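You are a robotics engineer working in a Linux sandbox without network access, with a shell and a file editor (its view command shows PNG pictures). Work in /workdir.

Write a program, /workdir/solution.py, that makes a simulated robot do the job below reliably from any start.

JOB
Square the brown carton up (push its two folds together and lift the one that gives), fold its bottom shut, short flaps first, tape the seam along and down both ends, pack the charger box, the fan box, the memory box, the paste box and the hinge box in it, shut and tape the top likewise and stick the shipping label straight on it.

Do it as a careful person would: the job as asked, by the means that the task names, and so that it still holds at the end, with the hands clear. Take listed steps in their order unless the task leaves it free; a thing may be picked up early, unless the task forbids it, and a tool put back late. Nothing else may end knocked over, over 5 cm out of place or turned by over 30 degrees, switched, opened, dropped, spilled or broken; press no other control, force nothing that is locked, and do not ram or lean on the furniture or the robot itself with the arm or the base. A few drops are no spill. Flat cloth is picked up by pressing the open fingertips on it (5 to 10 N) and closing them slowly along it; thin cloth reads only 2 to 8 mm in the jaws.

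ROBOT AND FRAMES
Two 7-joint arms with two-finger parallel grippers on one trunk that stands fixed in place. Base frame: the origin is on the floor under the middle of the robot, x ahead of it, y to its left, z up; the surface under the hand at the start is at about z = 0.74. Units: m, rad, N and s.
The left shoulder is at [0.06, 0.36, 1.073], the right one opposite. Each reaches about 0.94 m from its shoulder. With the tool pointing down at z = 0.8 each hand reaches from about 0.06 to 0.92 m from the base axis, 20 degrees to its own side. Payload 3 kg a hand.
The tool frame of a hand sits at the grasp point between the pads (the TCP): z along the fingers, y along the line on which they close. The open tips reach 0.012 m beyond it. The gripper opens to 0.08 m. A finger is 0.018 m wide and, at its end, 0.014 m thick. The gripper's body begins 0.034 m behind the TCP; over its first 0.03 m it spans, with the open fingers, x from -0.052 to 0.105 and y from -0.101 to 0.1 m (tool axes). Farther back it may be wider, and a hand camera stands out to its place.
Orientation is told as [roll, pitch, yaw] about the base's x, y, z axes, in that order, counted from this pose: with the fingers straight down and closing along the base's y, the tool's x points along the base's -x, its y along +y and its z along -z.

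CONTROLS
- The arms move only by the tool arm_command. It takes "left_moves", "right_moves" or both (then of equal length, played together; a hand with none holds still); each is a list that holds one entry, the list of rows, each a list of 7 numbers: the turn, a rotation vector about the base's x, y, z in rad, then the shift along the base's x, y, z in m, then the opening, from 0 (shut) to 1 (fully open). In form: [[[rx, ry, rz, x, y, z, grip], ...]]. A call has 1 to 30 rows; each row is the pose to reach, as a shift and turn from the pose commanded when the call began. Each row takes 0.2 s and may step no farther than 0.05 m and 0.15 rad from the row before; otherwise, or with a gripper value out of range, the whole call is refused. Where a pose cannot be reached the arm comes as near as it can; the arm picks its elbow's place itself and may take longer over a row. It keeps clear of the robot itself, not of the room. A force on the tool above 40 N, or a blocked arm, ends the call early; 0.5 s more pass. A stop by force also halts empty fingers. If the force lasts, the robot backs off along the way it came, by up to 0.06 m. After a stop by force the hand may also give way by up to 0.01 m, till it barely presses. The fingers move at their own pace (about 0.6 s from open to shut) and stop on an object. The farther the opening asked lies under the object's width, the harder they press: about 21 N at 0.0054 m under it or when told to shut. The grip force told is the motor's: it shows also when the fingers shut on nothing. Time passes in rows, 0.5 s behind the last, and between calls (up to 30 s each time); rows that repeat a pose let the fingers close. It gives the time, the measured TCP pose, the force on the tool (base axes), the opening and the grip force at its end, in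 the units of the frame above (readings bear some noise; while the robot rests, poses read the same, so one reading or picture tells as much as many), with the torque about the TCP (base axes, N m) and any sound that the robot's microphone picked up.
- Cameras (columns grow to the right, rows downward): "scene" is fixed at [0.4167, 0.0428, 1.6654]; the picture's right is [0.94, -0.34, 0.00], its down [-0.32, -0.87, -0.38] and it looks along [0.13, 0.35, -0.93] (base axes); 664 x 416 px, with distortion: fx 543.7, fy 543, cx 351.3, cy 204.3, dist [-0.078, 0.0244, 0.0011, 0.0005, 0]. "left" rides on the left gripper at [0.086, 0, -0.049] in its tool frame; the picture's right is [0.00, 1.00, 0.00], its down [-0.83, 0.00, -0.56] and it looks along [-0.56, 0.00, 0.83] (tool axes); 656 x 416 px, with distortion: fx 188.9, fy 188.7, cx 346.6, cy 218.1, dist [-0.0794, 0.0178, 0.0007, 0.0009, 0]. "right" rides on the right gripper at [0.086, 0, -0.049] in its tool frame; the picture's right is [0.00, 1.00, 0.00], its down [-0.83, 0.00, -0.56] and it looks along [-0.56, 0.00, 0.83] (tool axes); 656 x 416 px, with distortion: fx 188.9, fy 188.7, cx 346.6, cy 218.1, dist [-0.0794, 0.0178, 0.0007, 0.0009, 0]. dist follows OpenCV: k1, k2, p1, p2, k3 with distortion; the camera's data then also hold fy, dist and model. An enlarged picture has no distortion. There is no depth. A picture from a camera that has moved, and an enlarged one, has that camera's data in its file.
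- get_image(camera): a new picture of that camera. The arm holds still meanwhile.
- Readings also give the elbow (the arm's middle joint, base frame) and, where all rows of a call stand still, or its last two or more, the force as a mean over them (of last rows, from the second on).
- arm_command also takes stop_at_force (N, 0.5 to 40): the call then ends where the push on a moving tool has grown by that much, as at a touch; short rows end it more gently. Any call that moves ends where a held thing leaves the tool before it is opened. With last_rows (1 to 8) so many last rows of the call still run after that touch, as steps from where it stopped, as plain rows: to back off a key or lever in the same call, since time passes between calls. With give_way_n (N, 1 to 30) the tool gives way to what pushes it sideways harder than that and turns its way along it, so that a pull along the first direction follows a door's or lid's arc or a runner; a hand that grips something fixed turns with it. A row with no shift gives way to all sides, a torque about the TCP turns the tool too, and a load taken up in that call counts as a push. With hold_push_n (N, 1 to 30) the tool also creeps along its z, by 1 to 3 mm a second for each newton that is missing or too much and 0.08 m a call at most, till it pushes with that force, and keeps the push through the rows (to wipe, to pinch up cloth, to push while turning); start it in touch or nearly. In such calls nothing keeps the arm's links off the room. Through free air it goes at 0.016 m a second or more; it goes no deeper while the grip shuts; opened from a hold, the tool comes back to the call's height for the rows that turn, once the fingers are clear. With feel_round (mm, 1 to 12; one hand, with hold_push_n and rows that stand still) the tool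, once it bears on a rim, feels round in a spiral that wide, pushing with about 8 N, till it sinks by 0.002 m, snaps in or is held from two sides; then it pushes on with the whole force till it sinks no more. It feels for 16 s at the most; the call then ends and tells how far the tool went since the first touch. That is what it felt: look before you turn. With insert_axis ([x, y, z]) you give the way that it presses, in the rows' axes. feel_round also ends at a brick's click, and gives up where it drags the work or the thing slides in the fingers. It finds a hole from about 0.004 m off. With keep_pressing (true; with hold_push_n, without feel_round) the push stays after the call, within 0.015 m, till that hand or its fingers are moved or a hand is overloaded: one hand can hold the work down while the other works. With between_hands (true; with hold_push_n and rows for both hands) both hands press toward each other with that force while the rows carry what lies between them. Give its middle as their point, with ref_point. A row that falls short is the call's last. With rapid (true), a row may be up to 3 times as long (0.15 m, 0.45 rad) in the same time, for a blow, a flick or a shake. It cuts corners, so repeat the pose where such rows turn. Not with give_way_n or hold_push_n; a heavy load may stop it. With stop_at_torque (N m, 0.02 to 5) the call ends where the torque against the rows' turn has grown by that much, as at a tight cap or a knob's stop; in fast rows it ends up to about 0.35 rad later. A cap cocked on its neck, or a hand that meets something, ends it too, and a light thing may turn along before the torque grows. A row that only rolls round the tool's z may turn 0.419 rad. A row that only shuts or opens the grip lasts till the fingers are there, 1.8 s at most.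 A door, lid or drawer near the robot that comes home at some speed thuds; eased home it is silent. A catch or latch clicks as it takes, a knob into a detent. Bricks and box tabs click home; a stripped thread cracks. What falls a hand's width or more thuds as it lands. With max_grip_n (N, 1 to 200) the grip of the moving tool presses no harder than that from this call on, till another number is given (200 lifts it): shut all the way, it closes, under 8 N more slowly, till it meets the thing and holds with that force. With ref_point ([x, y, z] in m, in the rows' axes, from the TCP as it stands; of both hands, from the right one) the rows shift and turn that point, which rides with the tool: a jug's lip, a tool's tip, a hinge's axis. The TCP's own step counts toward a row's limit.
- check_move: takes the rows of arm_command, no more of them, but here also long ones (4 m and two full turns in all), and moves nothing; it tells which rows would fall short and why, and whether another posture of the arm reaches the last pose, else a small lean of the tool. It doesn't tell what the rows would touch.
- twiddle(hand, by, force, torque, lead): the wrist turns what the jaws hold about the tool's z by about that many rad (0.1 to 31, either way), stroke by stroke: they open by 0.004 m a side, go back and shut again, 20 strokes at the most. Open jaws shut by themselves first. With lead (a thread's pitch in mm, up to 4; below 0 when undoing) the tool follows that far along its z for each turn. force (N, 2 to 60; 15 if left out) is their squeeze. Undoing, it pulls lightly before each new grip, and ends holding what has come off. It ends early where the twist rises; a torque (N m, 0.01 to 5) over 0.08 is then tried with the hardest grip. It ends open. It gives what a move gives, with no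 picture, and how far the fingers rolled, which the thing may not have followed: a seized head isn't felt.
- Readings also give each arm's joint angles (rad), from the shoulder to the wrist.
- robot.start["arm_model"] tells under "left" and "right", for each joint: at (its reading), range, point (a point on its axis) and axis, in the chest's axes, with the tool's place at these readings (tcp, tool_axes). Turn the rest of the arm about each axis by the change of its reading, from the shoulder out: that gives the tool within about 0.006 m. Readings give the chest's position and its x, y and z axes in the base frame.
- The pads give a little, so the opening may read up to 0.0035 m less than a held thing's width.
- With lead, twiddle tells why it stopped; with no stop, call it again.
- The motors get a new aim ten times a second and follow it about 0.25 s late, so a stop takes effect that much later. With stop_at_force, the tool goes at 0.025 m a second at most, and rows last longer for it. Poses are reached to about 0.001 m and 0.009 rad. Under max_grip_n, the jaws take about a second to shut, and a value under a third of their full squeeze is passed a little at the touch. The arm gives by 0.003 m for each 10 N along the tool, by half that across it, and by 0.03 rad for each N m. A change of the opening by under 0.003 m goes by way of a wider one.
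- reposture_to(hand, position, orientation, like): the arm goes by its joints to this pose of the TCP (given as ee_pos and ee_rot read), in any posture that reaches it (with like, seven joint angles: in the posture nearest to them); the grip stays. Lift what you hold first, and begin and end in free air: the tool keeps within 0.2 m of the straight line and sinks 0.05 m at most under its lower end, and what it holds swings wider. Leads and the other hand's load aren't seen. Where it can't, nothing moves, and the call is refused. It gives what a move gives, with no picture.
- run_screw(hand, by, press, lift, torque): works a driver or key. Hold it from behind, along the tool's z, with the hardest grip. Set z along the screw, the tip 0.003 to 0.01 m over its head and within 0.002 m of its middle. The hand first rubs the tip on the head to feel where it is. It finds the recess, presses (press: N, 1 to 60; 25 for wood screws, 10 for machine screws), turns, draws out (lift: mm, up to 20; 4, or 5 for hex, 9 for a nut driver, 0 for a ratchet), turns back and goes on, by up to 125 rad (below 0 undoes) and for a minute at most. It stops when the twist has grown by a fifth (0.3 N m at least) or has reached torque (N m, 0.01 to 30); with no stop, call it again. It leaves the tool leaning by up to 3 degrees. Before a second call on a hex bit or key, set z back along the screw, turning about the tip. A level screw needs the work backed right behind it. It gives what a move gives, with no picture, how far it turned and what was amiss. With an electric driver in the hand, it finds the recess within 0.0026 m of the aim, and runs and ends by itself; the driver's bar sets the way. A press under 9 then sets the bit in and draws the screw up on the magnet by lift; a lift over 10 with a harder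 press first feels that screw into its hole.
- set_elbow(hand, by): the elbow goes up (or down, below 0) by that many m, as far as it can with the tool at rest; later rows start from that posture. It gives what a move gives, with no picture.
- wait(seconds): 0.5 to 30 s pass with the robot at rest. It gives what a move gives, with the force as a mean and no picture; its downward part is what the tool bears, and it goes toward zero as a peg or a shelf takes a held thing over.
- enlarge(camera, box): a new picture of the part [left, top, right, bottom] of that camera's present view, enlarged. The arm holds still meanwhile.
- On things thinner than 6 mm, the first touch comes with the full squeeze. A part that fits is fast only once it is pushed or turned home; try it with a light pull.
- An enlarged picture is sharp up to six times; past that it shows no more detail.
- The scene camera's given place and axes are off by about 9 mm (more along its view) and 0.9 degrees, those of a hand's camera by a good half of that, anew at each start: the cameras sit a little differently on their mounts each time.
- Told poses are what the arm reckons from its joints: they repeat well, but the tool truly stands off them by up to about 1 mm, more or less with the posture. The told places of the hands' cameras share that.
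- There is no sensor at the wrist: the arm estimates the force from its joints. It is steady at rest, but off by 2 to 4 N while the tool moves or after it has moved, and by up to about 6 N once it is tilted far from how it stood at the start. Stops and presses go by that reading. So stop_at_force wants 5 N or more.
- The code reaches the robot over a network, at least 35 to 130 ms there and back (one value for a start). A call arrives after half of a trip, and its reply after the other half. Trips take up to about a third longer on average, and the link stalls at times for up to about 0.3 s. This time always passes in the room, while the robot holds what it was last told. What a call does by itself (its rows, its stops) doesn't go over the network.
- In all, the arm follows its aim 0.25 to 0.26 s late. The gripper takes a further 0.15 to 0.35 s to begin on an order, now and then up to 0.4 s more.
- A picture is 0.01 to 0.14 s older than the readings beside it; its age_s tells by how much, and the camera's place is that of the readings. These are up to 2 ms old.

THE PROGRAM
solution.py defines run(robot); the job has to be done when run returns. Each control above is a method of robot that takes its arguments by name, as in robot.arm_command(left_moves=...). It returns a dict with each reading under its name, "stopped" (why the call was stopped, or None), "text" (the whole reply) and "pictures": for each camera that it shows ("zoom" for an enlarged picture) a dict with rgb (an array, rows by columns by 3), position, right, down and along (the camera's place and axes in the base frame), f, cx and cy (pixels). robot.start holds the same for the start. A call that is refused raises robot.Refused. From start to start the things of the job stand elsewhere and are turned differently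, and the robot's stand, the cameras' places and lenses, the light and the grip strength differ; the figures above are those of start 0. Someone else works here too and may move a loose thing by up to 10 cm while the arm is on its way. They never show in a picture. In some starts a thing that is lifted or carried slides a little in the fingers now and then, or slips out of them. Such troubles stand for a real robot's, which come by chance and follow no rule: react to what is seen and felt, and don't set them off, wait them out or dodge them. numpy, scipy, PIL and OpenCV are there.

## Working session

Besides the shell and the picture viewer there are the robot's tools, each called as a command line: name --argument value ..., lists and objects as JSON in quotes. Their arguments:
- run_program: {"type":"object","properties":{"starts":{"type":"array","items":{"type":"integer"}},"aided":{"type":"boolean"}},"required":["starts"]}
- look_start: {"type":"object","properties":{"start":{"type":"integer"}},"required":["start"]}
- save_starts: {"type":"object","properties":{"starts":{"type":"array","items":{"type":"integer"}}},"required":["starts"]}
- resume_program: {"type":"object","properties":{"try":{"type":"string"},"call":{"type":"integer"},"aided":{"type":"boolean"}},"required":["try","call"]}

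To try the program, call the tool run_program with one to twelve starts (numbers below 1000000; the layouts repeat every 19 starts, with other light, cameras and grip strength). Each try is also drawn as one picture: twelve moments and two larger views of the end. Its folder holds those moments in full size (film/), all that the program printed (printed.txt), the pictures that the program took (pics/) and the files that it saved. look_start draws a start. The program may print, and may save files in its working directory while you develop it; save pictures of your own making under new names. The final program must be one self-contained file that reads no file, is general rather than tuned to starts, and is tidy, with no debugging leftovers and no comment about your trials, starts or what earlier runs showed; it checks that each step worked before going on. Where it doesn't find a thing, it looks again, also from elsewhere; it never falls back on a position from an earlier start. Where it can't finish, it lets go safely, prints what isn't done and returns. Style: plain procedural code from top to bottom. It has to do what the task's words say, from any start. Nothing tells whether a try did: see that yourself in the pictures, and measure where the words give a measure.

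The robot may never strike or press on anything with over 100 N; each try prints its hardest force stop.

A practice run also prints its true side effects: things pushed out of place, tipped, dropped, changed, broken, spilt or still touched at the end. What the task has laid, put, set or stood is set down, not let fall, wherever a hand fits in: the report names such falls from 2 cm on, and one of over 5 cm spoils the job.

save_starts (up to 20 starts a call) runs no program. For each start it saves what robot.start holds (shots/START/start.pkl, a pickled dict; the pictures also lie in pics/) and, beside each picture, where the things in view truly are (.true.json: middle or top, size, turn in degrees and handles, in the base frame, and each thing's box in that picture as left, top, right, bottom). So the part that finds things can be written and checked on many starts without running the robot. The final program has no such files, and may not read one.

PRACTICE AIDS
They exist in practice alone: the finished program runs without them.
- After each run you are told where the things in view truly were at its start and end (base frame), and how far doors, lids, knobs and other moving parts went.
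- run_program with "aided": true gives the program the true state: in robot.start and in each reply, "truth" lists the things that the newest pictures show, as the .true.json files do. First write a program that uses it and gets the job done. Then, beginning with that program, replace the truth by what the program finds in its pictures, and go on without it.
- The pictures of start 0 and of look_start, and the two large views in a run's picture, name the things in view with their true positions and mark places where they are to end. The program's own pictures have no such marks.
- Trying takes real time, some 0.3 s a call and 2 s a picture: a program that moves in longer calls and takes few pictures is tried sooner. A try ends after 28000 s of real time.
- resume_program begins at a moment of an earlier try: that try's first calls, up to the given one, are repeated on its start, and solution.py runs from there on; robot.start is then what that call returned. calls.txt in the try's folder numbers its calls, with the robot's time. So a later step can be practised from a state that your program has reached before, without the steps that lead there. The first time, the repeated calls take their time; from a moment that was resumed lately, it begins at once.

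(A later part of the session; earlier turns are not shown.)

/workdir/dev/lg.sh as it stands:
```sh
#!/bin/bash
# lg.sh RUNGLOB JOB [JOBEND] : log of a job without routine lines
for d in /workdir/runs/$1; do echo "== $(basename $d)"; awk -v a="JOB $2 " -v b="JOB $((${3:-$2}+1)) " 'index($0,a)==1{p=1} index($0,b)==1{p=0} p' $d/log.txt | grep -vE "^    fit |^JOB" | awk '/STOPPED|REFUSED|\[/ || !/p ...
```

```bash
cd /workdir; cat dev/sol/60_pack.py
```

```text
# ---------------------------------------------------------------- packing

# Per box: its place along the carton, the height of what it lies on, and the hand's roll.
# Two go to the ends first; the others make a pile in the middle, which leaves the short flaps room.
PACKING = {"memory": (0.045, 0.007, 24), "paste": (-0.036, 0.006, -24), "charger": (0.008, 0.0055, 7),
           "fan": (0.005, 0.0335, 0), "hinge": (0.006, 0.0555, 0)}


def askew(place, yaw):
    """How far a hand that is turned from a box's length by yaw is off square with the box."""
    return wrap(yaw, 180 if place[3] > place[4] else 90)


def box_path(place, grip, *heights):
    """Poses at heights over the grip on a box; a grip is the hand's yaw from the box's length, its tilt and its play."""
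    yaw, tilt, play = grip
    opening = ((place[4] + 0.018 * abs(sin(askew(place, yaw)))) / cos(askew(place, yaw)) + play) / 0.08
    tool = turn(Z, place[2] + yaw) @ turn(Y, tilt) @ DOWN
    return [(at(place, (0, 0, place[5] + 0.002 + height)), tool, opening) for height in heights]


def packing_tilt(name, tilt):
    """The tilt of the hand in the carton; on top of the pile it may stay nearer to the tilt that it gripped with."""
    return 20 if PACKING[name][1] < 0.02 else np.clip(tilt, 5, 22)


def plan_pick(name, place):
    """The best way to pick a box up from a place: its cost, the hand and the grip."""
    grips = [grip for grip in itertools.product(range(0, 360, 15), (-16, -4, 8, 20, 32), (0.012, 0.022))
             if abs(askew(place, grip[0])) <= 30 and box_path(place, grip, 0)[0][2] <= 1
             and abs(grip[1] - packing_tilt(name, grip[1])) < 26]
    costs = [0.02 * abs(askew(place, yaw)) + 0.02 * abs(tilt - 8) + 30 * (0.022 - play) for yaw, tilt, play in grips]
    cost, hand, best = roomiest([box_path(place, grip, *np.linspace(0.22, 0, 12)) for grip in grips], costs, name)
    return cost, hand, grips[best]


def free_place(name):
    """A place near by to which a box can slide and where it is easy to pick up: its cost and the place."""
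    place, blocks, options = PLACES[name], obstacles(name), []
    outline = [(x * place[3], y * place[4], 0.012) for x, y in itertools.product(np.linspace(-0.5, 0.5, 7), repeat=2)]
    for far, bearing in itertools.product((0.03, 0.06, 0.09, 0.13), range(0, 360, 30)):
        goal = place + (far * cos(bearing), far * sin(bearing), 0, 0, 0, 0)
        swept = np.vstack([at(now, outline) for now in np.linspace(place, goal, 7)[1:]])
        if np.all(np.abs(goal[:2] - PLACES["table"][:2]) < np.divide(TABLE_SIZE, 2) - 0.05):
            options.append((min(2 * lack(clearance(swept, 0, blocks), 0.004), CRAMPED) + 15 * far, tuple(goal)))
    best = (np.inf, tuple(place))
    for cost, goal in sorted(options):
        if cost + 0.5 < best[0]:
            best = min(best, (cost + plan_pick(name, vec(*goal))[0], goal))
    return best[0], vec(*best[1])


def drag_path(place, goal, tool, point):
    """Poses in which shut fingertips come down on a point of a box's top, draw it to the goal and leave it."""
    heights = (0.22, 0.16, 0.12, 0.08, 0.04, 0.01)
    lifts = [height * Z - min(height, 0.1) * tool[:, 2] * (1.3, 1.3, 0) for height in heights]
    way, touching = vec(*(goal - place)[:2], 0), fingertip(at(place, place[3:] * (*point, 1)), Z, tool, 0)
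    shifts = [*lifts, *np.linspace(0, way, 4) - 0.0025 * Z, *way + lifts[::-1]]
    return [shifted(touching, shift) for shift in shifts]


def drag_free(name, worth):
    """Draws a box that is hemmed in to where it lies free, if that costs less than it is worth; tells whether it did."""
    place, (later, goal) = PLACES[name], free_place(name)
    ways = list(itertools.product(range(0, 360, 20), (-28, -14, 0, 14, 28, 42), (0, -20, 20),
                                  ((0, 0), *itertools.product((-0.25, 0.25), (-0.15, 0.15)))))
    paths = [drag_path(place, goal, turn(Z, yaw) @ turn(Y, tilt) @ turn(X, roll) @ DOWN, point)
             for yaw, tilt, roll, point in ways]
    costs = [0.03 * abs(tilt) + 0.06 * abs(roll) + 1.5 * any(point) for _, tilt, roll, point in ways]
    cost, hand, best = roomiest(paths, costs, name)
    if cost + later >= worth:
        return False
    speeds = [0.2] * 4 + [0.08] * 2 + [0.012] + [0.04] * 4 + [0.2] * 5
    steps = [{hand: pose, "speed": speed} for pose, speed in zip(paths[best], speeds)]
    park(OTHER[hand])
    prepare(*steps, but=[name])
    follow(*steps[:4])
    look_closely(name, hand)
    follow(*steps[4:])
    PLACES[name] = goal
    return True


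def pick(name, hand, grip):
    """Lifts a box and gives its corners in the tool's frame; one that stands on a narrow side is tipped over instead."""
    def over(place, *heights, speed=0.2):
        return [{hand: pose, "speed": speed} for pose in box_path(place, grip, *heights)]

    place = PLACES[name]
    park(OTHER[hand])
    prepare(*over(place, 0.22, 0), but=[name])
    follow(*over(place, 0.06))
    seen = look_closely(name, hand)
    follow(*over(seen, 0.02))
    require(not follow(*over(seen, 0, speed=0.025), stop_at_force=10), f"the fingers meet something at the {name} box")
    if place[5] > BOXES[name][2] + 0.003:
        aside = max((moved(seen, side * (place[5] + 0.015) * Y) for side in (1, -1)),
                    key=lambda goal: clearance(shape(name, goal)[0], 0, obstacles(name, "table")))
        follow(*over(aside, 0, 0.12, speed=0.06))
        return None
    set_grip(0, hand)
    require(holds(hand, place[4]), f"the jaws do not close on the {name} box")
    LIFTED[name], (position, tool, _) = seen, AIM[hand]
    follow({hand: shifted(AIM[hand], 0.02 * Z), "speed": 0.06}, {hand: shifted(AIM[hand], 0.22 * Z)})
    aligned = seen + (0, 0, askew(place, grip[0]), 0, 0, 0)
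    return (shape(name, aligned)[0] - position) @ tool


def packing_step(hand, along, height, tilt, roll, opening, speed=0.2):
    pose = vec(-0.00025 * tilt, along, height), turn(X, roll) @ turn(Y, tilt) @ DOWN, opening
    return placed(PLACES["top"][:3] - (0, 0, 90), {hand: pose, "speed": speed})[0]


def put_in(name, hand, grip, corners):
    """Sets a box down in the carton, by touch, and leaves it."""
    (along, floor, roll), tilt = PACKING[name], packing_tilt(name, grip[1])
    height = floor + 0.001 - (corners @ (turn(X, roll) @ turn(Y, tilt) @ DOWN).T)[:, 2].min()
    astray = sum(BOXES[other][2] for other in LIFTED if other != name and abs(PACKING[other][0]) < 0.02)
    path = [packing_step(hand, along, now, tilt, roll, 0) for now in (0.25, height + 0.03, height - astray)]
    prepare(*path, but=[name])
    follow(path[1])
    follow(dict(path[2], speed=0.018), stop_at_force=8)
    require(holds(hand, PLACES[name][4]), f"the {name} box slipped out of the fingers")
    opening = ROBOT[hand + "_opening"] / 0.08 + 0.13
    set_grip(opening, hand)
    del PLACES[name], LIFTED[name]
    if along > 0.02:
        # Shut fingers push the first box on toward the end wall, which gives the pile more room.
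        follow(packing_step(hand, along, 0.075, tilt, roll, opening), packing_step(hand, 0.009, 0.075, tilt, 12, 0, 0.04),
               packing_step(hand, 0.009, 0.05, tilt, 12, 0))
        follow(packing_step(hand, 0.009, 0.028, tilt, 12, 0, 0.02), packing_step(hand, 0.03, 0.03, tilt, 22, 0, 0.02),
               stop_at_force=8)
    follow({hand: shifted(AIM[hand], (TABLE + 0.25 - AIM[hand][0][2]) * Z)})


def fell_inside(name, views):
    """Whether a box that slipped from the fingers lies in the carton."""
    inside = at(PLACES["top"], block((0, 0, 0.04), (*INNER, 0.08)))
    if locate(name, views):
        return clearance(at(PLACES[name], [0.04 * Z]), 0, [inside]) < 0
    return shows(views, name, [inside]) > 0.015


def pack(name):
    for attempt in range(TRIES + 1):
        if name not in PLACES:
            return
        views = move_carton("top", PLACES["packing"])
        if name in LIFTED and fell_inside(name, views):
            del PLACES[name]
            return
        if not locate(name, views):
            find(name)
        cost, hand, grip = plan_pick(name, PLACES[name])
        if cost > ROOMY * (1 + attempt) and drag_free(name, cost - 1):
            continue
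        require(hand, f"no hand reaches the {name} box")
        corners = pick(name, hand, grip)
        if corners is not None:
            put_in(name, hand, grip, corners)
    require(name not in PLACES, f"the {name} box does not lie flat")
```

```bash
cd /workdir; ls runs | tail -14; W=260 dev/lg.sh '062_start81' 5 | head -50; echo; W=260 dev/lg.sh '062_start61' 7 | head -40
```

```text
059_start63
060_start50
061_start50
062_start52
062_start53
062_start54
062_start55
062_start56
062_start58
062_start60
062_start61
062_start64
062_start69
062_start81
== 062_start81
    locate True top (0.3645,0.1690,89.5,-0.3,-47.9,-47.9,-42.9,-41.9) ERR(0,1) 0.5 btf=-42 ftf=-42 ltf=-48 lw=89 rtf=-48 rw=89 
    locate True memory (0.5506,0.2333,95.8) ERR(0,-1) 0.8  
    roomiest plan_pick:6 20.0  0
    free_place [np.float64(2.5268166442179534), '(0.6026,0.2033,95.8)'] 
    roomiest drag_free:8 0.7 left 1005
#235 t593 rp park:1<drag_free:13 r q(0.1,-0.6,0.0,2.4,0.0,1.4,-1.5) dq0.01
#237 t596 rp drag_free:14<pack:11 l q(0.1,0.1,0.0,2.1,0.2,1.1,-2.4) dq0.01
#239 t600 mv drag_free:15 |l F(2,1,0) o0.0
#241 t604 mv drag_free:17 |l e(-54,-2,-220) F(1,2,3) o14.0 STOPPED stopped in row 17 (left hand): the force on the tool passed its limit at 40 N 
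TROUBLE follow<follow<drag_free stopped in row 17 (left hand): the force on the tool passed its limit at 40 N (the readings are from after the stop); the commanded pose is now the me
#245 t606 wait let_go:2 |l F(1,0,2) o0.0 |r F(-1,0,0) o79.9
#246 t607 mv let_go:8 |l F(1,0,1) o16.0
#247 t610 mv let_go:9 |l F(1,0,1) o16.0
#248 t611 mv let_go:8 |r F(-1,-2,1) o79.9
#249 t612 mv let_go:9 |r F(0,-2,1) o79.9
    locate True top (0.3645,0.1689,89.5,-0.3,-48.2,-48.0,-43.0,-42.5) ERR(0,1) 0.5 btf=-42 bw=91 ftf=-42 ltf=-48 lw=89 rtf=-48 rw=89 
    locate True memory (0.5679,0.2231,95.4) ERR(0,0) 0.4  
    roomiest plan_pick:6 12.0 left 51
    free_place [np.float64(2.0676082164196288), '(0.5979,0.2231,95.4)'] 
    roomiest drag_free:8 0.2 left 930
#255 t632 rp park:1<drag_free:13 r q(0.1,-0.6,0.0,2.4,0.0,1.4,-1.5) dq0.01
#257 t636 rp drag_free:14<pack:11 l q(0.2,0.0,0.0,2.2,-0.0,0.9,-2.5) dq0.02
#259 t639 mv drag_free:15 |l F(2,2,-1) o0.0
#261 t645 mv drag_free:17 |l F(0,0,-2) o0.0
    locate True top (0.3646,0.1691,89.5,-0.4,-48.4,-48.2,-43.1,-42.7) ERR(0,1) 0.5 btf=-42 ftf=-42 ltf=-48 lw=89 rtf=-48 rw=89 
    locate True memory (0.5848,0.2234,95.2) ERR(0,-1) 0.2  
    roomiest plan_pick:6 3.1 left 50
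#267 t654 rp park:1<pick:6 r q(0.1,-0.6,0.0,2.4,0.0,1.4,-1.5) dq0.01
#269 t658 rp pick:7<pack:14 l q(0.4,0.2,-0.0,2.0,-0.2,1.2,-0.5) dq0.01
#271 t660 mv pick:8 |l e(1,0,0) F(2,0,0) o71.0
#273 t662 mv pick:10 |l e(0,0,-1) F(1,1,0) o71.0
#274 t663 mv pick:11 |l F(0,1,1) o71.0
#275 t665 mv pick:17 |l F(0,0,0) o40.2
#276 t667 mv pick:20 |l e(-1,1,0) F(0,2,-1) o40.2
#277 t670 rp put_in:6<pack:16 l q(0.5,-0.2,0.0,2.5,-0.2,1.3,0.6) dq0.11 STOPPED stopped (left hand): the held thing left the tool; the commanded pose is now the measured one [heard: thud]
TROUBLE require<travel<prepare<put_in stopped (left hand): the held thing left the tool; the commanded pose is now the measured one
#281 t672 wait let_go:2 |l e(1,0,0) F(1,0,-1) o0.0 |r F(-1,0,-2) o79.9
#282 t673 mv let_go:8 |l F(1,1,-1) o16.0
#283 t675 mv let_go:9 |l F(0,-1,0) o16.0
#284 t676 mv let_go:8 |r F(-1,2,1) o79.9
#285 t677 mv let_go:9 |r F(-1,2,1) o79.9
    locate True top (0.3644,0.1690,89.6,-0.2,-48.2,-47.9,-42.9,-42.0) ERR(-1,1) 0.6 btf=-42 ftf=-42 ltf=-48 lw=89 rtf=-48 rw=89 
    locate True memory (0.5339,0.2141,133.9) ERR(1,0) 0.9  
    locate True memory (0.5339,0.2141,133.7) ERR(1,0) 0.7  
    roomiest plan_pick:6 20.0  0
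    free_place [np.float64(1.7410591641672952), '(0.5939,0.2141,133.7)'] 
    roomiest drag_free:8 0.7 left 915
#291 t699 rp park:1<drag_free:13 r q(0.1,-0.6,0.0,2.4,0.0,1.4,-1.5) dq0.01
#293 t702 rp drag_free:14<pack:11 l q(0.2,0.1,0.1,2.1,0.1,1.1,-2.6) dq0.02

== 062_start61
    locate True top (0.4960,0.1244,89.2,-1.4,-47.1,-48.5,-41.9,-42.1) ERR(1,3) 0.2 btf=-43 bw=92 ftf=-42 ltf=-48 lw=88 rtf=-48 rw=88 
    locate True charger (0.7199,0.4270,62.7) ERR(1,0) -0.3  
    roomiest plan_pick:6 4.2 left 54
    free_place [np.float64(1.3536584370074216), '(0.7719,0.3970,62.7)'] 
    roomiest drag_free:8 1.4 left 1485
#230 t555 rp park:1<drag_free:13 r q(0.1,-0.6,0.0,2.4,0.0,1.4,-1.5) dq0.01
#232 t558 rp drag_free:14<pack:11 l q(0.0,0.6,-0.1,1.3,-0.1,1.4,-0.7) dq0.03
#234 t562 mv drag_free:15 |l F(-1,0,3) o0.0
#236 t566 mv drag_free:17 |l e(-57,39,-219) F(1,2,2) o5.9 STOPPED stopped in row 16 (left hand): the force on the tool passed its limit at 40 N 
TROUBLE follow<follow<drag_free stopped in row 16 (left hand): the force on the tool passed its limit at 40 N (the readings are from after the stop); the commanded pose is now the me
#240 t568 wait let_go:2 |l F(0,2,2) o0.0 |r F(1,0,-1) o79.9
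#241 t569 mv let_go:8 |l F(-1,0,2) o16.0
#242 t572 mv let_go:9 |l e(0,0,-1) F(0,1,1) o16.0
#243 t573 mv let_go:8 |r F(0,0,-1) o79.9
#244 t573 mv let_go:9 |r F(0,0,-1) o79.9
    locate True top (0.4961,0.1245,89.2,-1.3,-46.7,-48.6,-41.9,-42.3) ERR(1,4) 0.2 btf=-43 ftf=-42 ltf=-48 lw=88 rtf=-48 rw=88 
    locate True charger (0.7342,0.4197,62.0) ERR(1,0) -0.0  
    roomiest plan_pick:6 1.6 left 54
#250 t582 rp park:1<pick:6 r q(0.1,-0.6,0.0,2.4,0.0,1.4,-1.5) dq0.01
#252 t586 rp pick:7<pack:14 l q(-0.1,0.7,-0.0,1.2,0.2,1.6,0.4) dq0.02
#254 t589 mv pick:8 |l F(-2,1,0) o79.9
#256 t590 mv pick:10 |l e(0,0,1) F(0,2,2) o79.9
#257 t591 mv pick:11 |l F(0,1,2) o79.9
#258 t593 mv pick:17 |l e(1,0,1) F(0,0,5) o49.7
#259 t595 mv pick:20 |l e(0,0,-1) F(0,1,-1) o49.1
#260 t598 rp put_in:6<pack:16 l q(0.4,0.1,0.0,2.1,0.0,1.3,0.5) dq0.03
#262 t600 mv put_in:7 |l F(0,-1,3) o49.1
#263 t602 mv put_in:8 |l F(-1,-1,1) o49.1
#264 t604 mv put_in:11 |l F(0,0,3) o59.0
#265 t606 mv put_in:19 |l F(1,0,1) o59.0
    END 7 bbf=90 btf=-43 bw=92 fbf=90 ftf=-42 lbf=90 ltf=-48 lw=88 rbf=90 rtf=-48 rw=88
```

```bash
cd /workdir; cat dev/devtail.py; cat dev/lg.sh; cat dev/rv.py
```

```text
# ================================================================ DEV TAIL
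import sys as _sys, pickle as _pk, time as _time, copy as _copy, base64 as _b64, traceback as _tb
_LOG = open('log.txt', 'w'); _D = {'n': 0, 'job': -1, 'states': {}, 'views': [], 'truth': {}, 'finds': []}
_LOW = ('call', 'follow', 'travel', 'set_grip', '<listcomp>', '<lambda>', '<dictcomp>', 'run', '_w', '_m', '_where', '<genexpr>', '_job', 'succeeds')
def _log(*a): print(*a, file=_LOG, flush=True)
def _f(v, k=1, d=0): return '(' + ','.join('%.*f' % (d, x * k) for x in v) + ')'
def _pl(p): return '(%.4f,%.4f' % tuple(p[:2]) + ''.join(',%.1f' % x for x in p[2:] if abs(x) > .1 or x == 0 or x == p[2]) + ')'
def _where():
    f = _sys._getframe(); st = []
    while f:
        if f.f_globals is globals() and f.f_code.co_name not in _LOW: st.append('%s:%d' % (f.f_code.co_name, f.f_lineno - f.f_code.co_firstlineno))
        f = f.f_back
    return st
class _Stop(BaseException): pass
class _Proxy:
    def __init__(s, robot): s._r = robot; s.Refused = robot.Refused; s.start = robot.start
    def __getattr__(s, name):
        def _m(**kw):
            st = _where(); w = '<'.join(st[:3 if st and st[0].startswith(('prepare', 'take_view')) else 1])
            try: r = getattr(s._r, name)(**kw)
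            except s.Refused as e:
                _log('  REFUSED', name, kw.get('hand', ''), w, str(e)[:300]); raise
            _D['n'] += 1
            for t in r.get('truth') or []: _D['truth'][t['name']] = dict(t, n=_D['n'])
            if name in ('get_image', 'enlarge'):
                p = next(iter(r['pictures'].values()))
                _D['views'].append({'n': _D['n'], 'camera': kw['camera'], 'where': w, 'truth': r.get('truth'), 'places': _copy.deepcopy(PLACES), 'cameras': _copy.deepcopy(CAMERAS),
                    'png': cv2.imencode('.png', np.asarray(p['rgb'], np.uint8))[1].tobytes() if _OPT.get('png') else None,
                    'pic': {k: v for k, v in p.items() if k != 'rgb'}, 'robot': {k: v for k, v in ROBOT.items() if k not in ('link', 'pictures', 'truth', 'text')}})
                p['n'] = _D['n']
                return r
            o = '#%d t%.0f %s %s' % (_D['n'], r['time_s'], {'arm_command': 'mv', 'reposture_to': 'rp'}.get(name, name), w)
            for h in SIDE:
                if h + '_moves' in kw or name == 'wait':
                    e = np.array(r[h + '_ee_pos']) - AIM[h][0] - (kw[h + '_moves'][0][-1][3:6] if name != 'wait' else 0)
                    o += ' |%s e%s F%s o%.1f' % (h[0], _f(e, 1000), _f(r[h + '_force']), r[h + '_opening'] * 1000)
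            if 'hand' in kw: o += ' %s q%s' % (kw['hand'][0], _f(r[kw['hand'] + '_joint angles'], 1, 1)) + ' dq%.2f' % np.abs(np.array(r[kw['hand'] + '_joint angles']) - kw.get('like', 0)).max()
            if r['stopped']: o += ' STOPPED ' + str(r['stopped'])[:200]
            for k in r:
                if not any(x in k for x in ('_ee_', '_force', 'torque', 'opening', 'joint', 'elbow', 'chest', 'truth', 'pictures', 'text', 'time_s', 'stopped', 'stops so', 'mean force', 'hardest press')): o += ' [%s: %s]' % (k, str(r[k])[:200])
            if _peeking(st) and 'right_moves' in kw: o += ' T' + _f(r['right_ft_torque'], 1, 1) + ' g%.0f' % r['right_grasp_force']
            _log(o)
            if _peeking(st) and not st[0].startswith('prepare'):
                ROBOT.update(r); _peek()
            return r
        return _m
def _peeking(st): return any(x.split(':')[0] in _OPT.get('peek', ()) for x in st[:1])
def _peek(size=None):
    c = _D['scene']; p = PLACES.get('bottom', PLACES.get('top', PLACES.get('flat'))); d = vec(p[0], p[1], .9) - c['position']; z = d @ c['along']; size = size or _OPT.get('size', .55)
    u, v, w = c['cx'] + c['f'] * (d @ c['right']) / z, c['cy'] + c['f'] * (d @ c['down']) / z, c['f'] * size / z / 2
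    try: ROBOT['link'].enlarge(camera='scene', box=[int(max(0, u - w)), int(max(0, v - .7 * w)), int(min(663, u + w)), int(min(415, v + .7 * w))])
    except ROBOT['link'].Refused: ROBOT['link'].get_image(camera='scene')
    T = {k: t for k, t in _D['truth'].items() if t['n'] == _D['n']}; o = '       peek'
    for k in ('brown carton inside', 'brown carton', 'brown carton back wall'):
        if k in T: t = T[k]; o += ' %s%s %s' % (k[13:], _f(t.get('top', t.get('centre')), 1000), t.get('yaw', '')); break
    for h in [h for h in SIDE if 'red tape gun' in T and .01 < ROBOT[h + '_opening'] < .03]:
        t = T['red tape gun']; p, R = pose_now(h); o += ' gun in tool %s h%s' % (_f((t['centre'] - p) @ R, 1000), _f((t['handles'][0] - p) @ R, 1000))
    _log(o, _flaps())
_follow = follow
def follow(*a, **k):
    global ROWS
    ROWS = _OPT.get('rows', 30) if _peeking(_where()) else 30
    return _follow(*a, **k)
def _true(name):
    T = _D['truth']; k = {'gun': 'red tape gun', 'label': 'shipping label', 'leaflet': 'carton leaflet'}.get(name, name + ' box')
    if name in ('flat', 'bottom', 'top'):
        t = T.get('brown carton inside')
        if not t: return None
        a = t['yaw'] + 90
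        if name == 'flat': return vec(t['top'][0] + .04 * cos(a) + .075 * sin(a), t['top'][1] + .04 * sin(a) - .075 * cos(a), a), t['n']
        return vec(*t['top'][:2], t['yaw']), t['n']
    if k not in T: return None
    t = T[k]; p = vec(*t['centre'][:2], t['yaw'] + 90 * (name in ('label', 'leaflet')))
    return (moved(p, -.0965 * X) if name == 'leaflet' else p), t['n']
def _cmp(name):
    t = _true(name); p = PLACES[name]
    return '%s %s' % (name, _pl(p)) + ('' if t is None else ' ERR%s %.1f%s' % (_f(p[:2] - t[0][:2], 1000), wrap(p[2] - t[0][2], 90 if name == 'fan' else 180), '' if _D['n'] - t[1] < 8 else ' (old)'))
def _flaps():
    T = _D['truth']
    return ' '.join('%s=%.0f' % (''.join(w[0] for w in k.split()[2:]), t['now']) for k, t in sorted(T.items()) if 'now' in t and 'carton' in k and _D['n'] - t['n'] < 3)
def _hook(name, after):
    f = globals()[name]
    def _w(*a, **k):
        t = _time.process_time(); r = f(*a, **k); _log('   ', name, after(r, *a), '(cpu %.1f)' % (_time.process_time() - t)); return r
    globals()[name] = _w
def _fitted(r, views, guesses, *a):
    _D['finds'].append({'views': [v.get('n') for v in views], 'guesses': guesses, 'result': r})
    return ' '.join('%s q%.0f' % (n, 100 * v[1]) for n, v in r.items())
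def _brief(r): return str([_pl(x) if isinstance(x, np.ndarray) and x.ndim == 1 and len(x) > 2 else x for x in (r if isinstance(r, tuple) else [r])])[:160]
_hook('fit', _fitted)
_hook('locate', lambda r, name, *a: '%s %s %s' % (r, _cmp(name), _flaps() if name in HINGE else ''))
_hook('survey', lambda r: '\n      '.join([''] + [_cmp(n) for n in PLACES] + ['%s mount %s %s table %s' % (h, _f(c['mount'][:3], 1000), _f(c['mount'][3:], 1, 1), _f(c['table'], 1, 2)) for h, c in CAMERAS.items()]))
_hook('shows', lambda r, views, name, *a: '%s %.2f' % (name, r))
for _n in ('best_place', 'plan_squaring', 'free_place', 'plan_label'): _hook(_n, lambda r, *a: _brief(r))
def _save(): _pk.dump({k: _D[k] for k in ('states', 'views', 'finds', 'start')}, open('dev.pkl', 'wb'))
_succeeds = succeeds
def _job(title, f, *a):
    _D['job'] += 1; j = _D['job']
    if j < _OPT['first']: return True
    if j == _OPT['first'] and _STATE:
        s = _pk.loads(_b64.b64decode(_STATE)); _D['n'] = s['n']
        for k in ('PLACES', 'CAMERAS', 'AIM', 'ROBOT', 'LIFTED', 'TAPED'): globals()[k].update(s.get(k, {}))
        if len(PLACES.get('gun', ())) == 4: PLACES['gun'] = vec(*PLACES['gun'], 0, 0)
        if '_patch' in globals(): _patch()
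    _D['states'][j] = _copy.deepcopy({'n': _D['n'], 'PLACES': PLACES, 'CAMERAS': CAMERAS, 'AIM': AIM, 'LIFTED': LIFTED, 'TAPED': TAPED, 'ROBOT': {k: v for k, v in ROBOT.items() if k not in ('link', 'pictures', 'truth', 'text')}})
    if j > _OPT['last']: raise _Stop
    _log('JOB', j, f.__name__, a, 'at call', _D['n']); ok = _succeeds(title, f, *a)
    if _OPT.get('snap'): ROBOT['link'].get_image(camera='scene'); _log('    END', j, _flaps())
    return ok
succeeds = _job
_run, _let_go = run, let_go
def let_go():
    _log('TROUBLE', '<'.join(f.name for f in _tb.extract_tb(_sys.exc_info()[2])[:1:-1]), str(_sys.exc_info()[1])[:150]); ROBOT['link'].get_image(camera='scene'); [ROBOT['link'].get_image(camera=h) for h in SIDE]; _let_go()
def run(robot):
    p = _Proxy(robot)
    _D['now'] = robot.start
    if _STATE: p.start = _pk.loads(_b64.b64decode(_STATE))['start']
    _D['start'] = {k: v for k, v in p.start.items() if k not in ('pictures', 'truth', 'text')}
    _D['scene'] = _D['start']['scene'] = p.start.get('scene') or {k: np.array(v) for k, v in p.start['pictures']['scene'].items() if k != 'rgb'}
    try: _run(p); _log('RETURNED job', _D['job'])
    except _Stop: _log('STOPPED AS ASKED')
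    except Exception: _log('CRASH', _tb.format_exc()[-1200:])
    finally: _save()
_roomiest = roomiest
def roomiest(*a):
    r = _roomiest(*a); w = _where()
    if not any(x.startswith('free_place') for x in w): _log('    roomiest', w[1], '%.1f' % r[0], r[1], r[2])
    return r
#!/bin/bash
# lg.sh RUNGLOB JOB [JOBEND] : log of a job without routine lines
for d in /workdir/runs/$1; do echo "== $(basename $d)"; awk -v a="JOB $2 " -v b="JOB $((${3:-$2}+1)) " 'index($0,a)==1{p=1} index($0,b)==1{p=0} p' $d/log.txt | grep -vE "^    fit |^JOB" | awk '/STOPPED|REFUSED|\[/ || !/prepare:[0-9]+<look|mv prepare/' | sed -e 's/(cpu [0-9.]*)//' -e 's/(the readings are.*measured one//' -e 's/-0\([,)]\)/0\1/g' -e 's/e(0,0,0) //g' -e 's/prepare:[0-9]*<//' | cut -c1-${W:-200} | head -${N:-200}; done
"""offline replay of a run's views"""
import os; os.environ['OMP_NUM_THREADS']='1'; os.environ['OPENBLAS_NUM_THREADS']='1'
import sys,glob,pickle,copy,types,numpy as np,cv2
np.set_printoptions(precision=3,suppress=True,linewidth=220)
def load():
    src=''.join(open(f).read() for f in sorted(glob.glob('/workdir/dev/sol/*.py'))); M=types.ModuleType('sol'); open('/tmp/sol.py','w').write(src); exec(compile(src,'/tmp/sol.py','exec'),M.__dict__); cv2.setNumThreads(1); return M
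class Run:
    def __init__(s,pat,M=None):
        s.d=glob.glob('/workdir/runs/'+pat)[0]; s.D=pickle.load(open(s.d+'/dev.pkl','rb')); s.M=M or load(); s.V={v['n']:v for v in s.D['views']}
        files=sorted(f for f in glob.glob(s.d+'/pics/*.png') if not os.path.basename(f).startswith('000'))[-len(s.V):]
        for v,f in zip(s.D['views'],files): v['file']=f; assert v['camera'] in f or 'zoom' in f,(f,v['camera'])
        for h in s.M.SIDE: s.M.model_arm(h,s.D['start'])
    def state(s,n):
        M=s.M; v=s.V[n]
        for k,x in (('PLACES','places'),('CAMERAS','cameras'),('ROBOT','robot')): getattr(M,k).clear(); getattr(M,k).update(copy.deepcopy(v[x]))
        if len(M.PLACES.get('gun',()))==4: M.PLACES['gun']=M.vec(*M.PLACES['gun'],0,0)
        for h in M.SIDE: M.AIM[h]=(*M.pose_now(h),M.ROBOT[h+'_opening']/.08)
    def view(s,n):
        M=s.M; v=s.V[n]; s.state(n); p=dict(v['pic'],rgb=cv2.imread(v['file'])[:,:,::-1],n=n)
        M.ROBOT['link']=types.SimpleNamespace(get_image=lambda camera:{'pictures':{camera:p}}); return M.take_view(v['camera'])
    def truth(s,*ns):
        return {t['name']:t for n in ns for t in (s.V[n]['truth'] or [])}
    def carton(s,ns,near):
        """true place of the standing carton (x,y,yaw,skew) from wall centres/inside"""
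        T=s.truth(*ns); M=s.M; t=T.get('brown carton inside'); w=[T[k] for k in T if k.endswith(' wall') and 'carton' in k]
        if not t or not w: return None
        lw=w[0]['now'] if 'back' not in w[0]['name'] else 180-w[0]['now']; yaw=near+M.wrap(t['yaw']-near,180); up=t['top'][2]>.87
        skew=(90-lw)*(1 if up else -1); front=M.turn(M.Z,t['yaw'])@M.vec(0,-1,0); sgn=np.sign(front@M.turn(M.Z,yaw)[:,1])
        return M.vec(*M.moved(M.vec(*t['top'][:2],yaw),(-sgn*.075*M.sin(skew),sgn*.075*(1-M.cos(skew)),0)),skew)
def draw(M,v,things,k=2,like=None,crop=None):
    im=np.clip(v['rgb'],0,255).astype(np.uint8)[:,:,::-1]
    if like: im=np.dstack([(127+120*M.likeness(v,like)).astype(np.uint8)]*3)
    im=cv2.resize(im,None,fx=k,fy=k,interpolation=cv2.INTER_CUBIC); im[cv2.resize(v['free'],None,fx=k,fy=k)<.5,1]//=2; pts=[]
    for i,(n,p) in enumerate(things):
        for part in (M.shape(n,p) if isinstance(n,str) else p):
            h=cv2.convexHull(M.project(v,part).astype(np.float32),returnPoints=False)[:,0]; P=np.vstack([np.linspace(part[a],part[b],6) for a,b in zip(h,np.roll(h,-1))]); q=(M.project(v,P)+.5)*k-.5; pts.append(q)
            cv2.polylines(im,[np.round(q*16).astype(np.int32)],True,((255,255,0),(0,0,255),(0,255,0))[i%3],1,cv2.LINE_AA,4)
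    if crop:
        c=(np.vstack(pts).min(0)+np.vstack(pts).max(0))/2; im=cv2.getRectSubPix(im,crop,tuple(np.round(c)+.5))
    return im
```

```bash
cd /workdir; W=260 dev/lg.sh '062_start58' 12 | head -50; cat dev/sol/70_label.py dev/sol/90_run.py; grep -c "left the tool" runs/062_*/log.txt
```

```text
== 062_start58
    locate True top (0.4920,0.1208,10.9,-0.3,79.4,79.7,73.6,74.0) ERR(2,1) -0.1 (old) btf=90 bw=90 ftf=90 ltf=90 lw=90 rtf=90 rw=90 
    locate True label (0.5229,0.4404,0.1) ERR(0,0) 0.1  
    plan_label ['left', 40, 30, 1] 
#365 t827 rp park:1<take_label:9 r q(0.1,-0.6,0.0,2.4,0.0,1.4,-1.5) dq0.01
#367 t830 rp take_label:10<stick_label:4 l q(-0.1,-0.4,-0.0,2.7,-1.0,1.0,0.3) dq1.21 STOPPED stopped (left hand): the force on the tool passed its limit at 49 N 
TROUBLE require<travel<prepare<take_label stopped (left hand): the force on the tool passed its limit at 49 N 
#371 t832 wait let_go:2 |l e(0,1,0) F(2,-6,1) o75.9 |r F(-2,1,0) o79.8
#372 t834 mv let_go:8 |l e(-1,-1,-1) F(0,-5,-2) o79.4
#373 t836 mv let_go:9 |l e(0,-1,-3) F(3,-8,-7) o78.4
#374 t836 mv let_go:8 |r F(-1,1,0) o79.8
#375 t837 mv let_go:9 |r F(-2,1,0) o79.8
    locate True top (0.4918,0.1207,10.9,-0.2,79.4,80.1,73.4,73.8) ERR(2,1) -0.1 (old) btf=90 bw=90 ftf=90 ltf=90 lw=90 rtf=90 
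    locate True label (0.5228,0.4403,0.2) ERR(0,0) 0.2  
    plan_label ['left', 40, 30, 1] 
#387 t859 rp park:1<take_label:9 r q(0.1,-0.6,0.0,2.4,0.0,1.4,-1.5) dq0.01
#389 t864 rp take_label:10<stick_label:4 l q(-0.2,-0.4,0.0,2.9,-2.2,0.5,0.6) dq0.03
    shows label 0.99 
#392 t868 mv take_label:12 |l e(0,1,0) F(0,0,-1) o32.0
#393 t870 mv take_label:13 |l F(0,0,-1) o0.5
#394 t875 mv take_label:14 |l F(3,-2,0) o0.5
    shows label 0.09 
#396 t877 rp stick_label:6 l q(0.8,-0.1,0.0,2.5,-1.1,1.2,0.3) dq0.05
#398 t885 mv stick_label:7 |l F(2,0,1) o0.5
#399 t890 mv stick_label:7 |l F(2,-1,-1) o8.7
    END 12 btf=90 bw=90 ftf=90 ltf=90 lw=90 rtf=90


# ---------------------------------------------------------------- the label

def label_pose(point, pitch, swing, side, opening):
    """Jaws that lie in a plane pitched down along x, turned in it by swing, with their foremost corner at a point."""
    plane = turn(Y, pitch)
    reach = 0.009 * abs(sin(swing)) + TIP * cos(swing)
    return point - reach * plane[:, 0], plane @ turn(Z, swing) @ axes(X, side * Y), opening


def peel_path(pitch, swing, side):
    """Poses that take the label's overhanging end between the jaws, bend it up and lift it off the feeder."""
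    bend = vec(-LABEL[0] / 6, 0, FEEDER[2])
    pinch = bend + 0.001 * Z - LABEL_GRIP * turn(Y, pitch)[:, 0]
    points = [(bend + (-0.044, 0, 0.13), 0.4), (bend + (-0.044, 0, 0.06), 0.4), (bend + (-0.044, 0, 0.004), 0.4),
              (bend - 0.019 * X, 0.4), (pinch, 0.4), (pinch, 0), (pinch + 0.18 * Z, 0)]
    return [placed(PLACES["label"], {"left": label_pose(point, pitch, swing, side, opening)})[0]["left"]
            for point, opening in points]


def lay_path(swing, side):
    """Poses that set the label's free end on the carton, roll it down and slide the jaws off it."""
    end = LABEL_SPOT + (LABEL[0] / 2, 0, 0.0005)
    keys = ((0.1, 53, 40, 0, 0), (0.02, 53, 40, 0, 0), (0, 53, 40, 0, 0), (0, 40, 42, 0, 0), (0, 30, 50, 0, 0),
            (0, 20, 58, 0, 0), (0, 10, 65, 0, 0), (0, 3, 70, 0, 0), (0, 3, 70, 0.12, 0), (0, 3, 70, 0.12, 0),
            (0, 3, 70, 0.12, 0.03), (0.08, 3, 70, 0.12, 0.04))
    return [placed(PLACES["top"], {"left": label_pose(
        end + height * Z - LABEL[0] * 2 / 3 * turn(Y, slope)[:, 0] - (LABEL_GRIP + back) * turn(Y, pitch)[:, 0],
        pitch, swing, side, opening)})[0]["left"] for height, slope, pitch, opening, back in keys]


def plan_label():
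    """The hand and the turn of it that suit both taking and laying the label best."""
    blocks = obstacles("label")
    turns = list(itertools.product(range(-20, 51, 10), (-1, 1)))
    plans = []
    for hand in SIDE:
        lay = postures(hand, [lay_path(*choice)[:8:2] for choice in turns], blocks)[0].min(1)
        for pitch in (30, 40, 50):
            paths = [peel_path(pitch, *choice) for choice in turns]
            peel = postures(hand, [path[::2] for path in paths], blocks)[0].min(1)
            for (swing, side), path, cost in zip(turns, paths, lay + peel):
                cost += 8 * lack(hand_room(path, blocks)[0].min(), 0.015) + 0.01 * abs(swing) + 0.1 * abs(pitch - 40)
                cost += 8 * lack(hand_room(lay_path(swing, side), blocks)[0].min(), 0.01)
                plans.append((cost, hand, pitch, swing, side))
    require(min(plans)[0] < 25, "no hand reaches the label")
    return min(plans)[1:]


def take_label():
    """Peels the label off the feeder; gives the hand and how it is turned."""
    def on_feeder():
        return shows([take_view(hand)], "label", shape("label", PLACES["label"])) > 0.6

    for _ in range(TRIES):
        PLACES["feeder"] = PLACES["label"]
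        hand, pitch, swing, side = plan_label()
        path = [{hand: pose, "speed": 0.08} for pose in peel_path(pitch, swing, side)]
        park(OTHER[hand])
        prepare(*path, but=["label"])
        if on_feeder():
            follow(*path[:5])
            set_grip(0, hand)
            follow(dict(path[-1], speed=0.04))
            if not on_feeder():
                return hand, swing, side
        find("label")
    raise Trouble("the label does not come off the feeder")


def stick_label():
    views = find("top")
    if not locate("label", views + look(*LOOKS[1])):
        find("label")
    hand, swing, side = take_label()
    path = [{hand: pose, "speed": 0.03} for pose in lay_path(swing, side)]
    prepare(*path, but=["label"])
    follow(*path)
    PLACES["label"] = vec(*moved(PLACES["top"], LABEL_SPOT)[:3], LABEL_SPOT[2])


def press_label():
    carton = PLACES["top"]
    hand = min(SIDE, key=lambda hand: distance(AIM[hand][0], carton))
    presses = placed(carton, *[{hand: fingertip(LABEL_SPOT + (x, 0, height), Z, DOWN, 0.3), "speed": speed}
                               for x in (0.038, 0, -0.038) for height, speed in ((0.01, 0.1), (-0.003, 0.01), (0.012, 0.05))])
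    above = {hand: shifted(presses[0][hand], 0.1 * Z)}
    park(OTHER[hand])
    prepare(above, *presses, but=["label"])
    follow(*presses, above)
    find("label")
    require(abs(wrap(PLACES["label"][2] - carton[2], 180)) < 5, "the label is not straight")


# ---------------------------------------------------------------- the job

def let_go():
    """Lowers what a hand still holds till it touches, opens the hands and lifts them clear."""
    call("wait", seconds=1)
    for hand in SIDE:
        try:
            AIM[hand] = (*pose_now(hand), AIM[hand][2])
            if AIM[hand][2] == 0 and ROBOT[hand + "_opening"] > 0.01:
                follow({hand: shifted(AIM[hand], (TABLE + 0.02 - AIM[hand][0][2]) * Z), "speed": 0.025}, stop_at_force=8)
            set_grip(min(ROBOT[hand + "_opening"] / 0.08 + 0.2, 1), hand)
            follow({hand: shifted(AIM[hand], np.clip(TABLE + 0.36 - AIM[hand][0][2], 0, 0.2) * Z), "speed": 0.1})
        except (Trouble, ROBOT["link"].Refused) as trouble:
            print(f"The {hand} hand could not get clear: {trouble}")


def succeeds(title, job, *arguments):
    """Does a job, anew after each trouble; tells whether it worked."""
    for _ in range(2 * TRIES):
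        try:
            job(*arguments)
            return True
        except (Trouble, ROBOT["link"].Refused) as trouble:
            print(f"Trouble in {title}: {trouble}.")
            let_go()
    return False


def run(robot):
    for state in (ROBOT, CAMERAS, PLACES, LIFTED, TAPED):
        state.clear()
    ROBOT.update(robot.start, link=robot, sounds="")
    for hand in SIDE:
        model_arm(hand, robot.start)
        AIM[hand] = (*pose_now(hand), 1.0)

    packing = [(f"packing the {name} box", pack, name) for name in PACKING]
    jobs = [("finding the things", survey), ("squaring the carton up", square_up),
            ("folding the bottom", fold_shut, "bottom"), ("taping the bottom", tape_shut, "bottom"),
            ("turning the carton over", open_for_packing), *packing,
            ("folding the top", fold_shut, "top"), ("taping the top", tape_shut, "top"),
            ("sticking the label on", stick_label), ("pressing the label down", press_label)]
    for done, job in enumerate(jobs):
        if not succeeds(*job):
            print(f"Not done: {', '.join(title for title, *_ in jobs[done:])}.")
            return
    print("The carton is packed, taped and labelled.")
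runs/062_start52/log.txt:0
runs/062_start53/log.txt:2
runs/062_start54/log.txt:0
runs/062_start55/log.txt:0
runs/062_start56/log.txt:0
runs/062_start58/log.txt:0
runs/062_start60/log.txt:0
runs/062_start61/log.txt:0
runs/062_start64/log.txt:0
runs/062_start69/log.txt:0
runs/062_start81/log.txt:8
```

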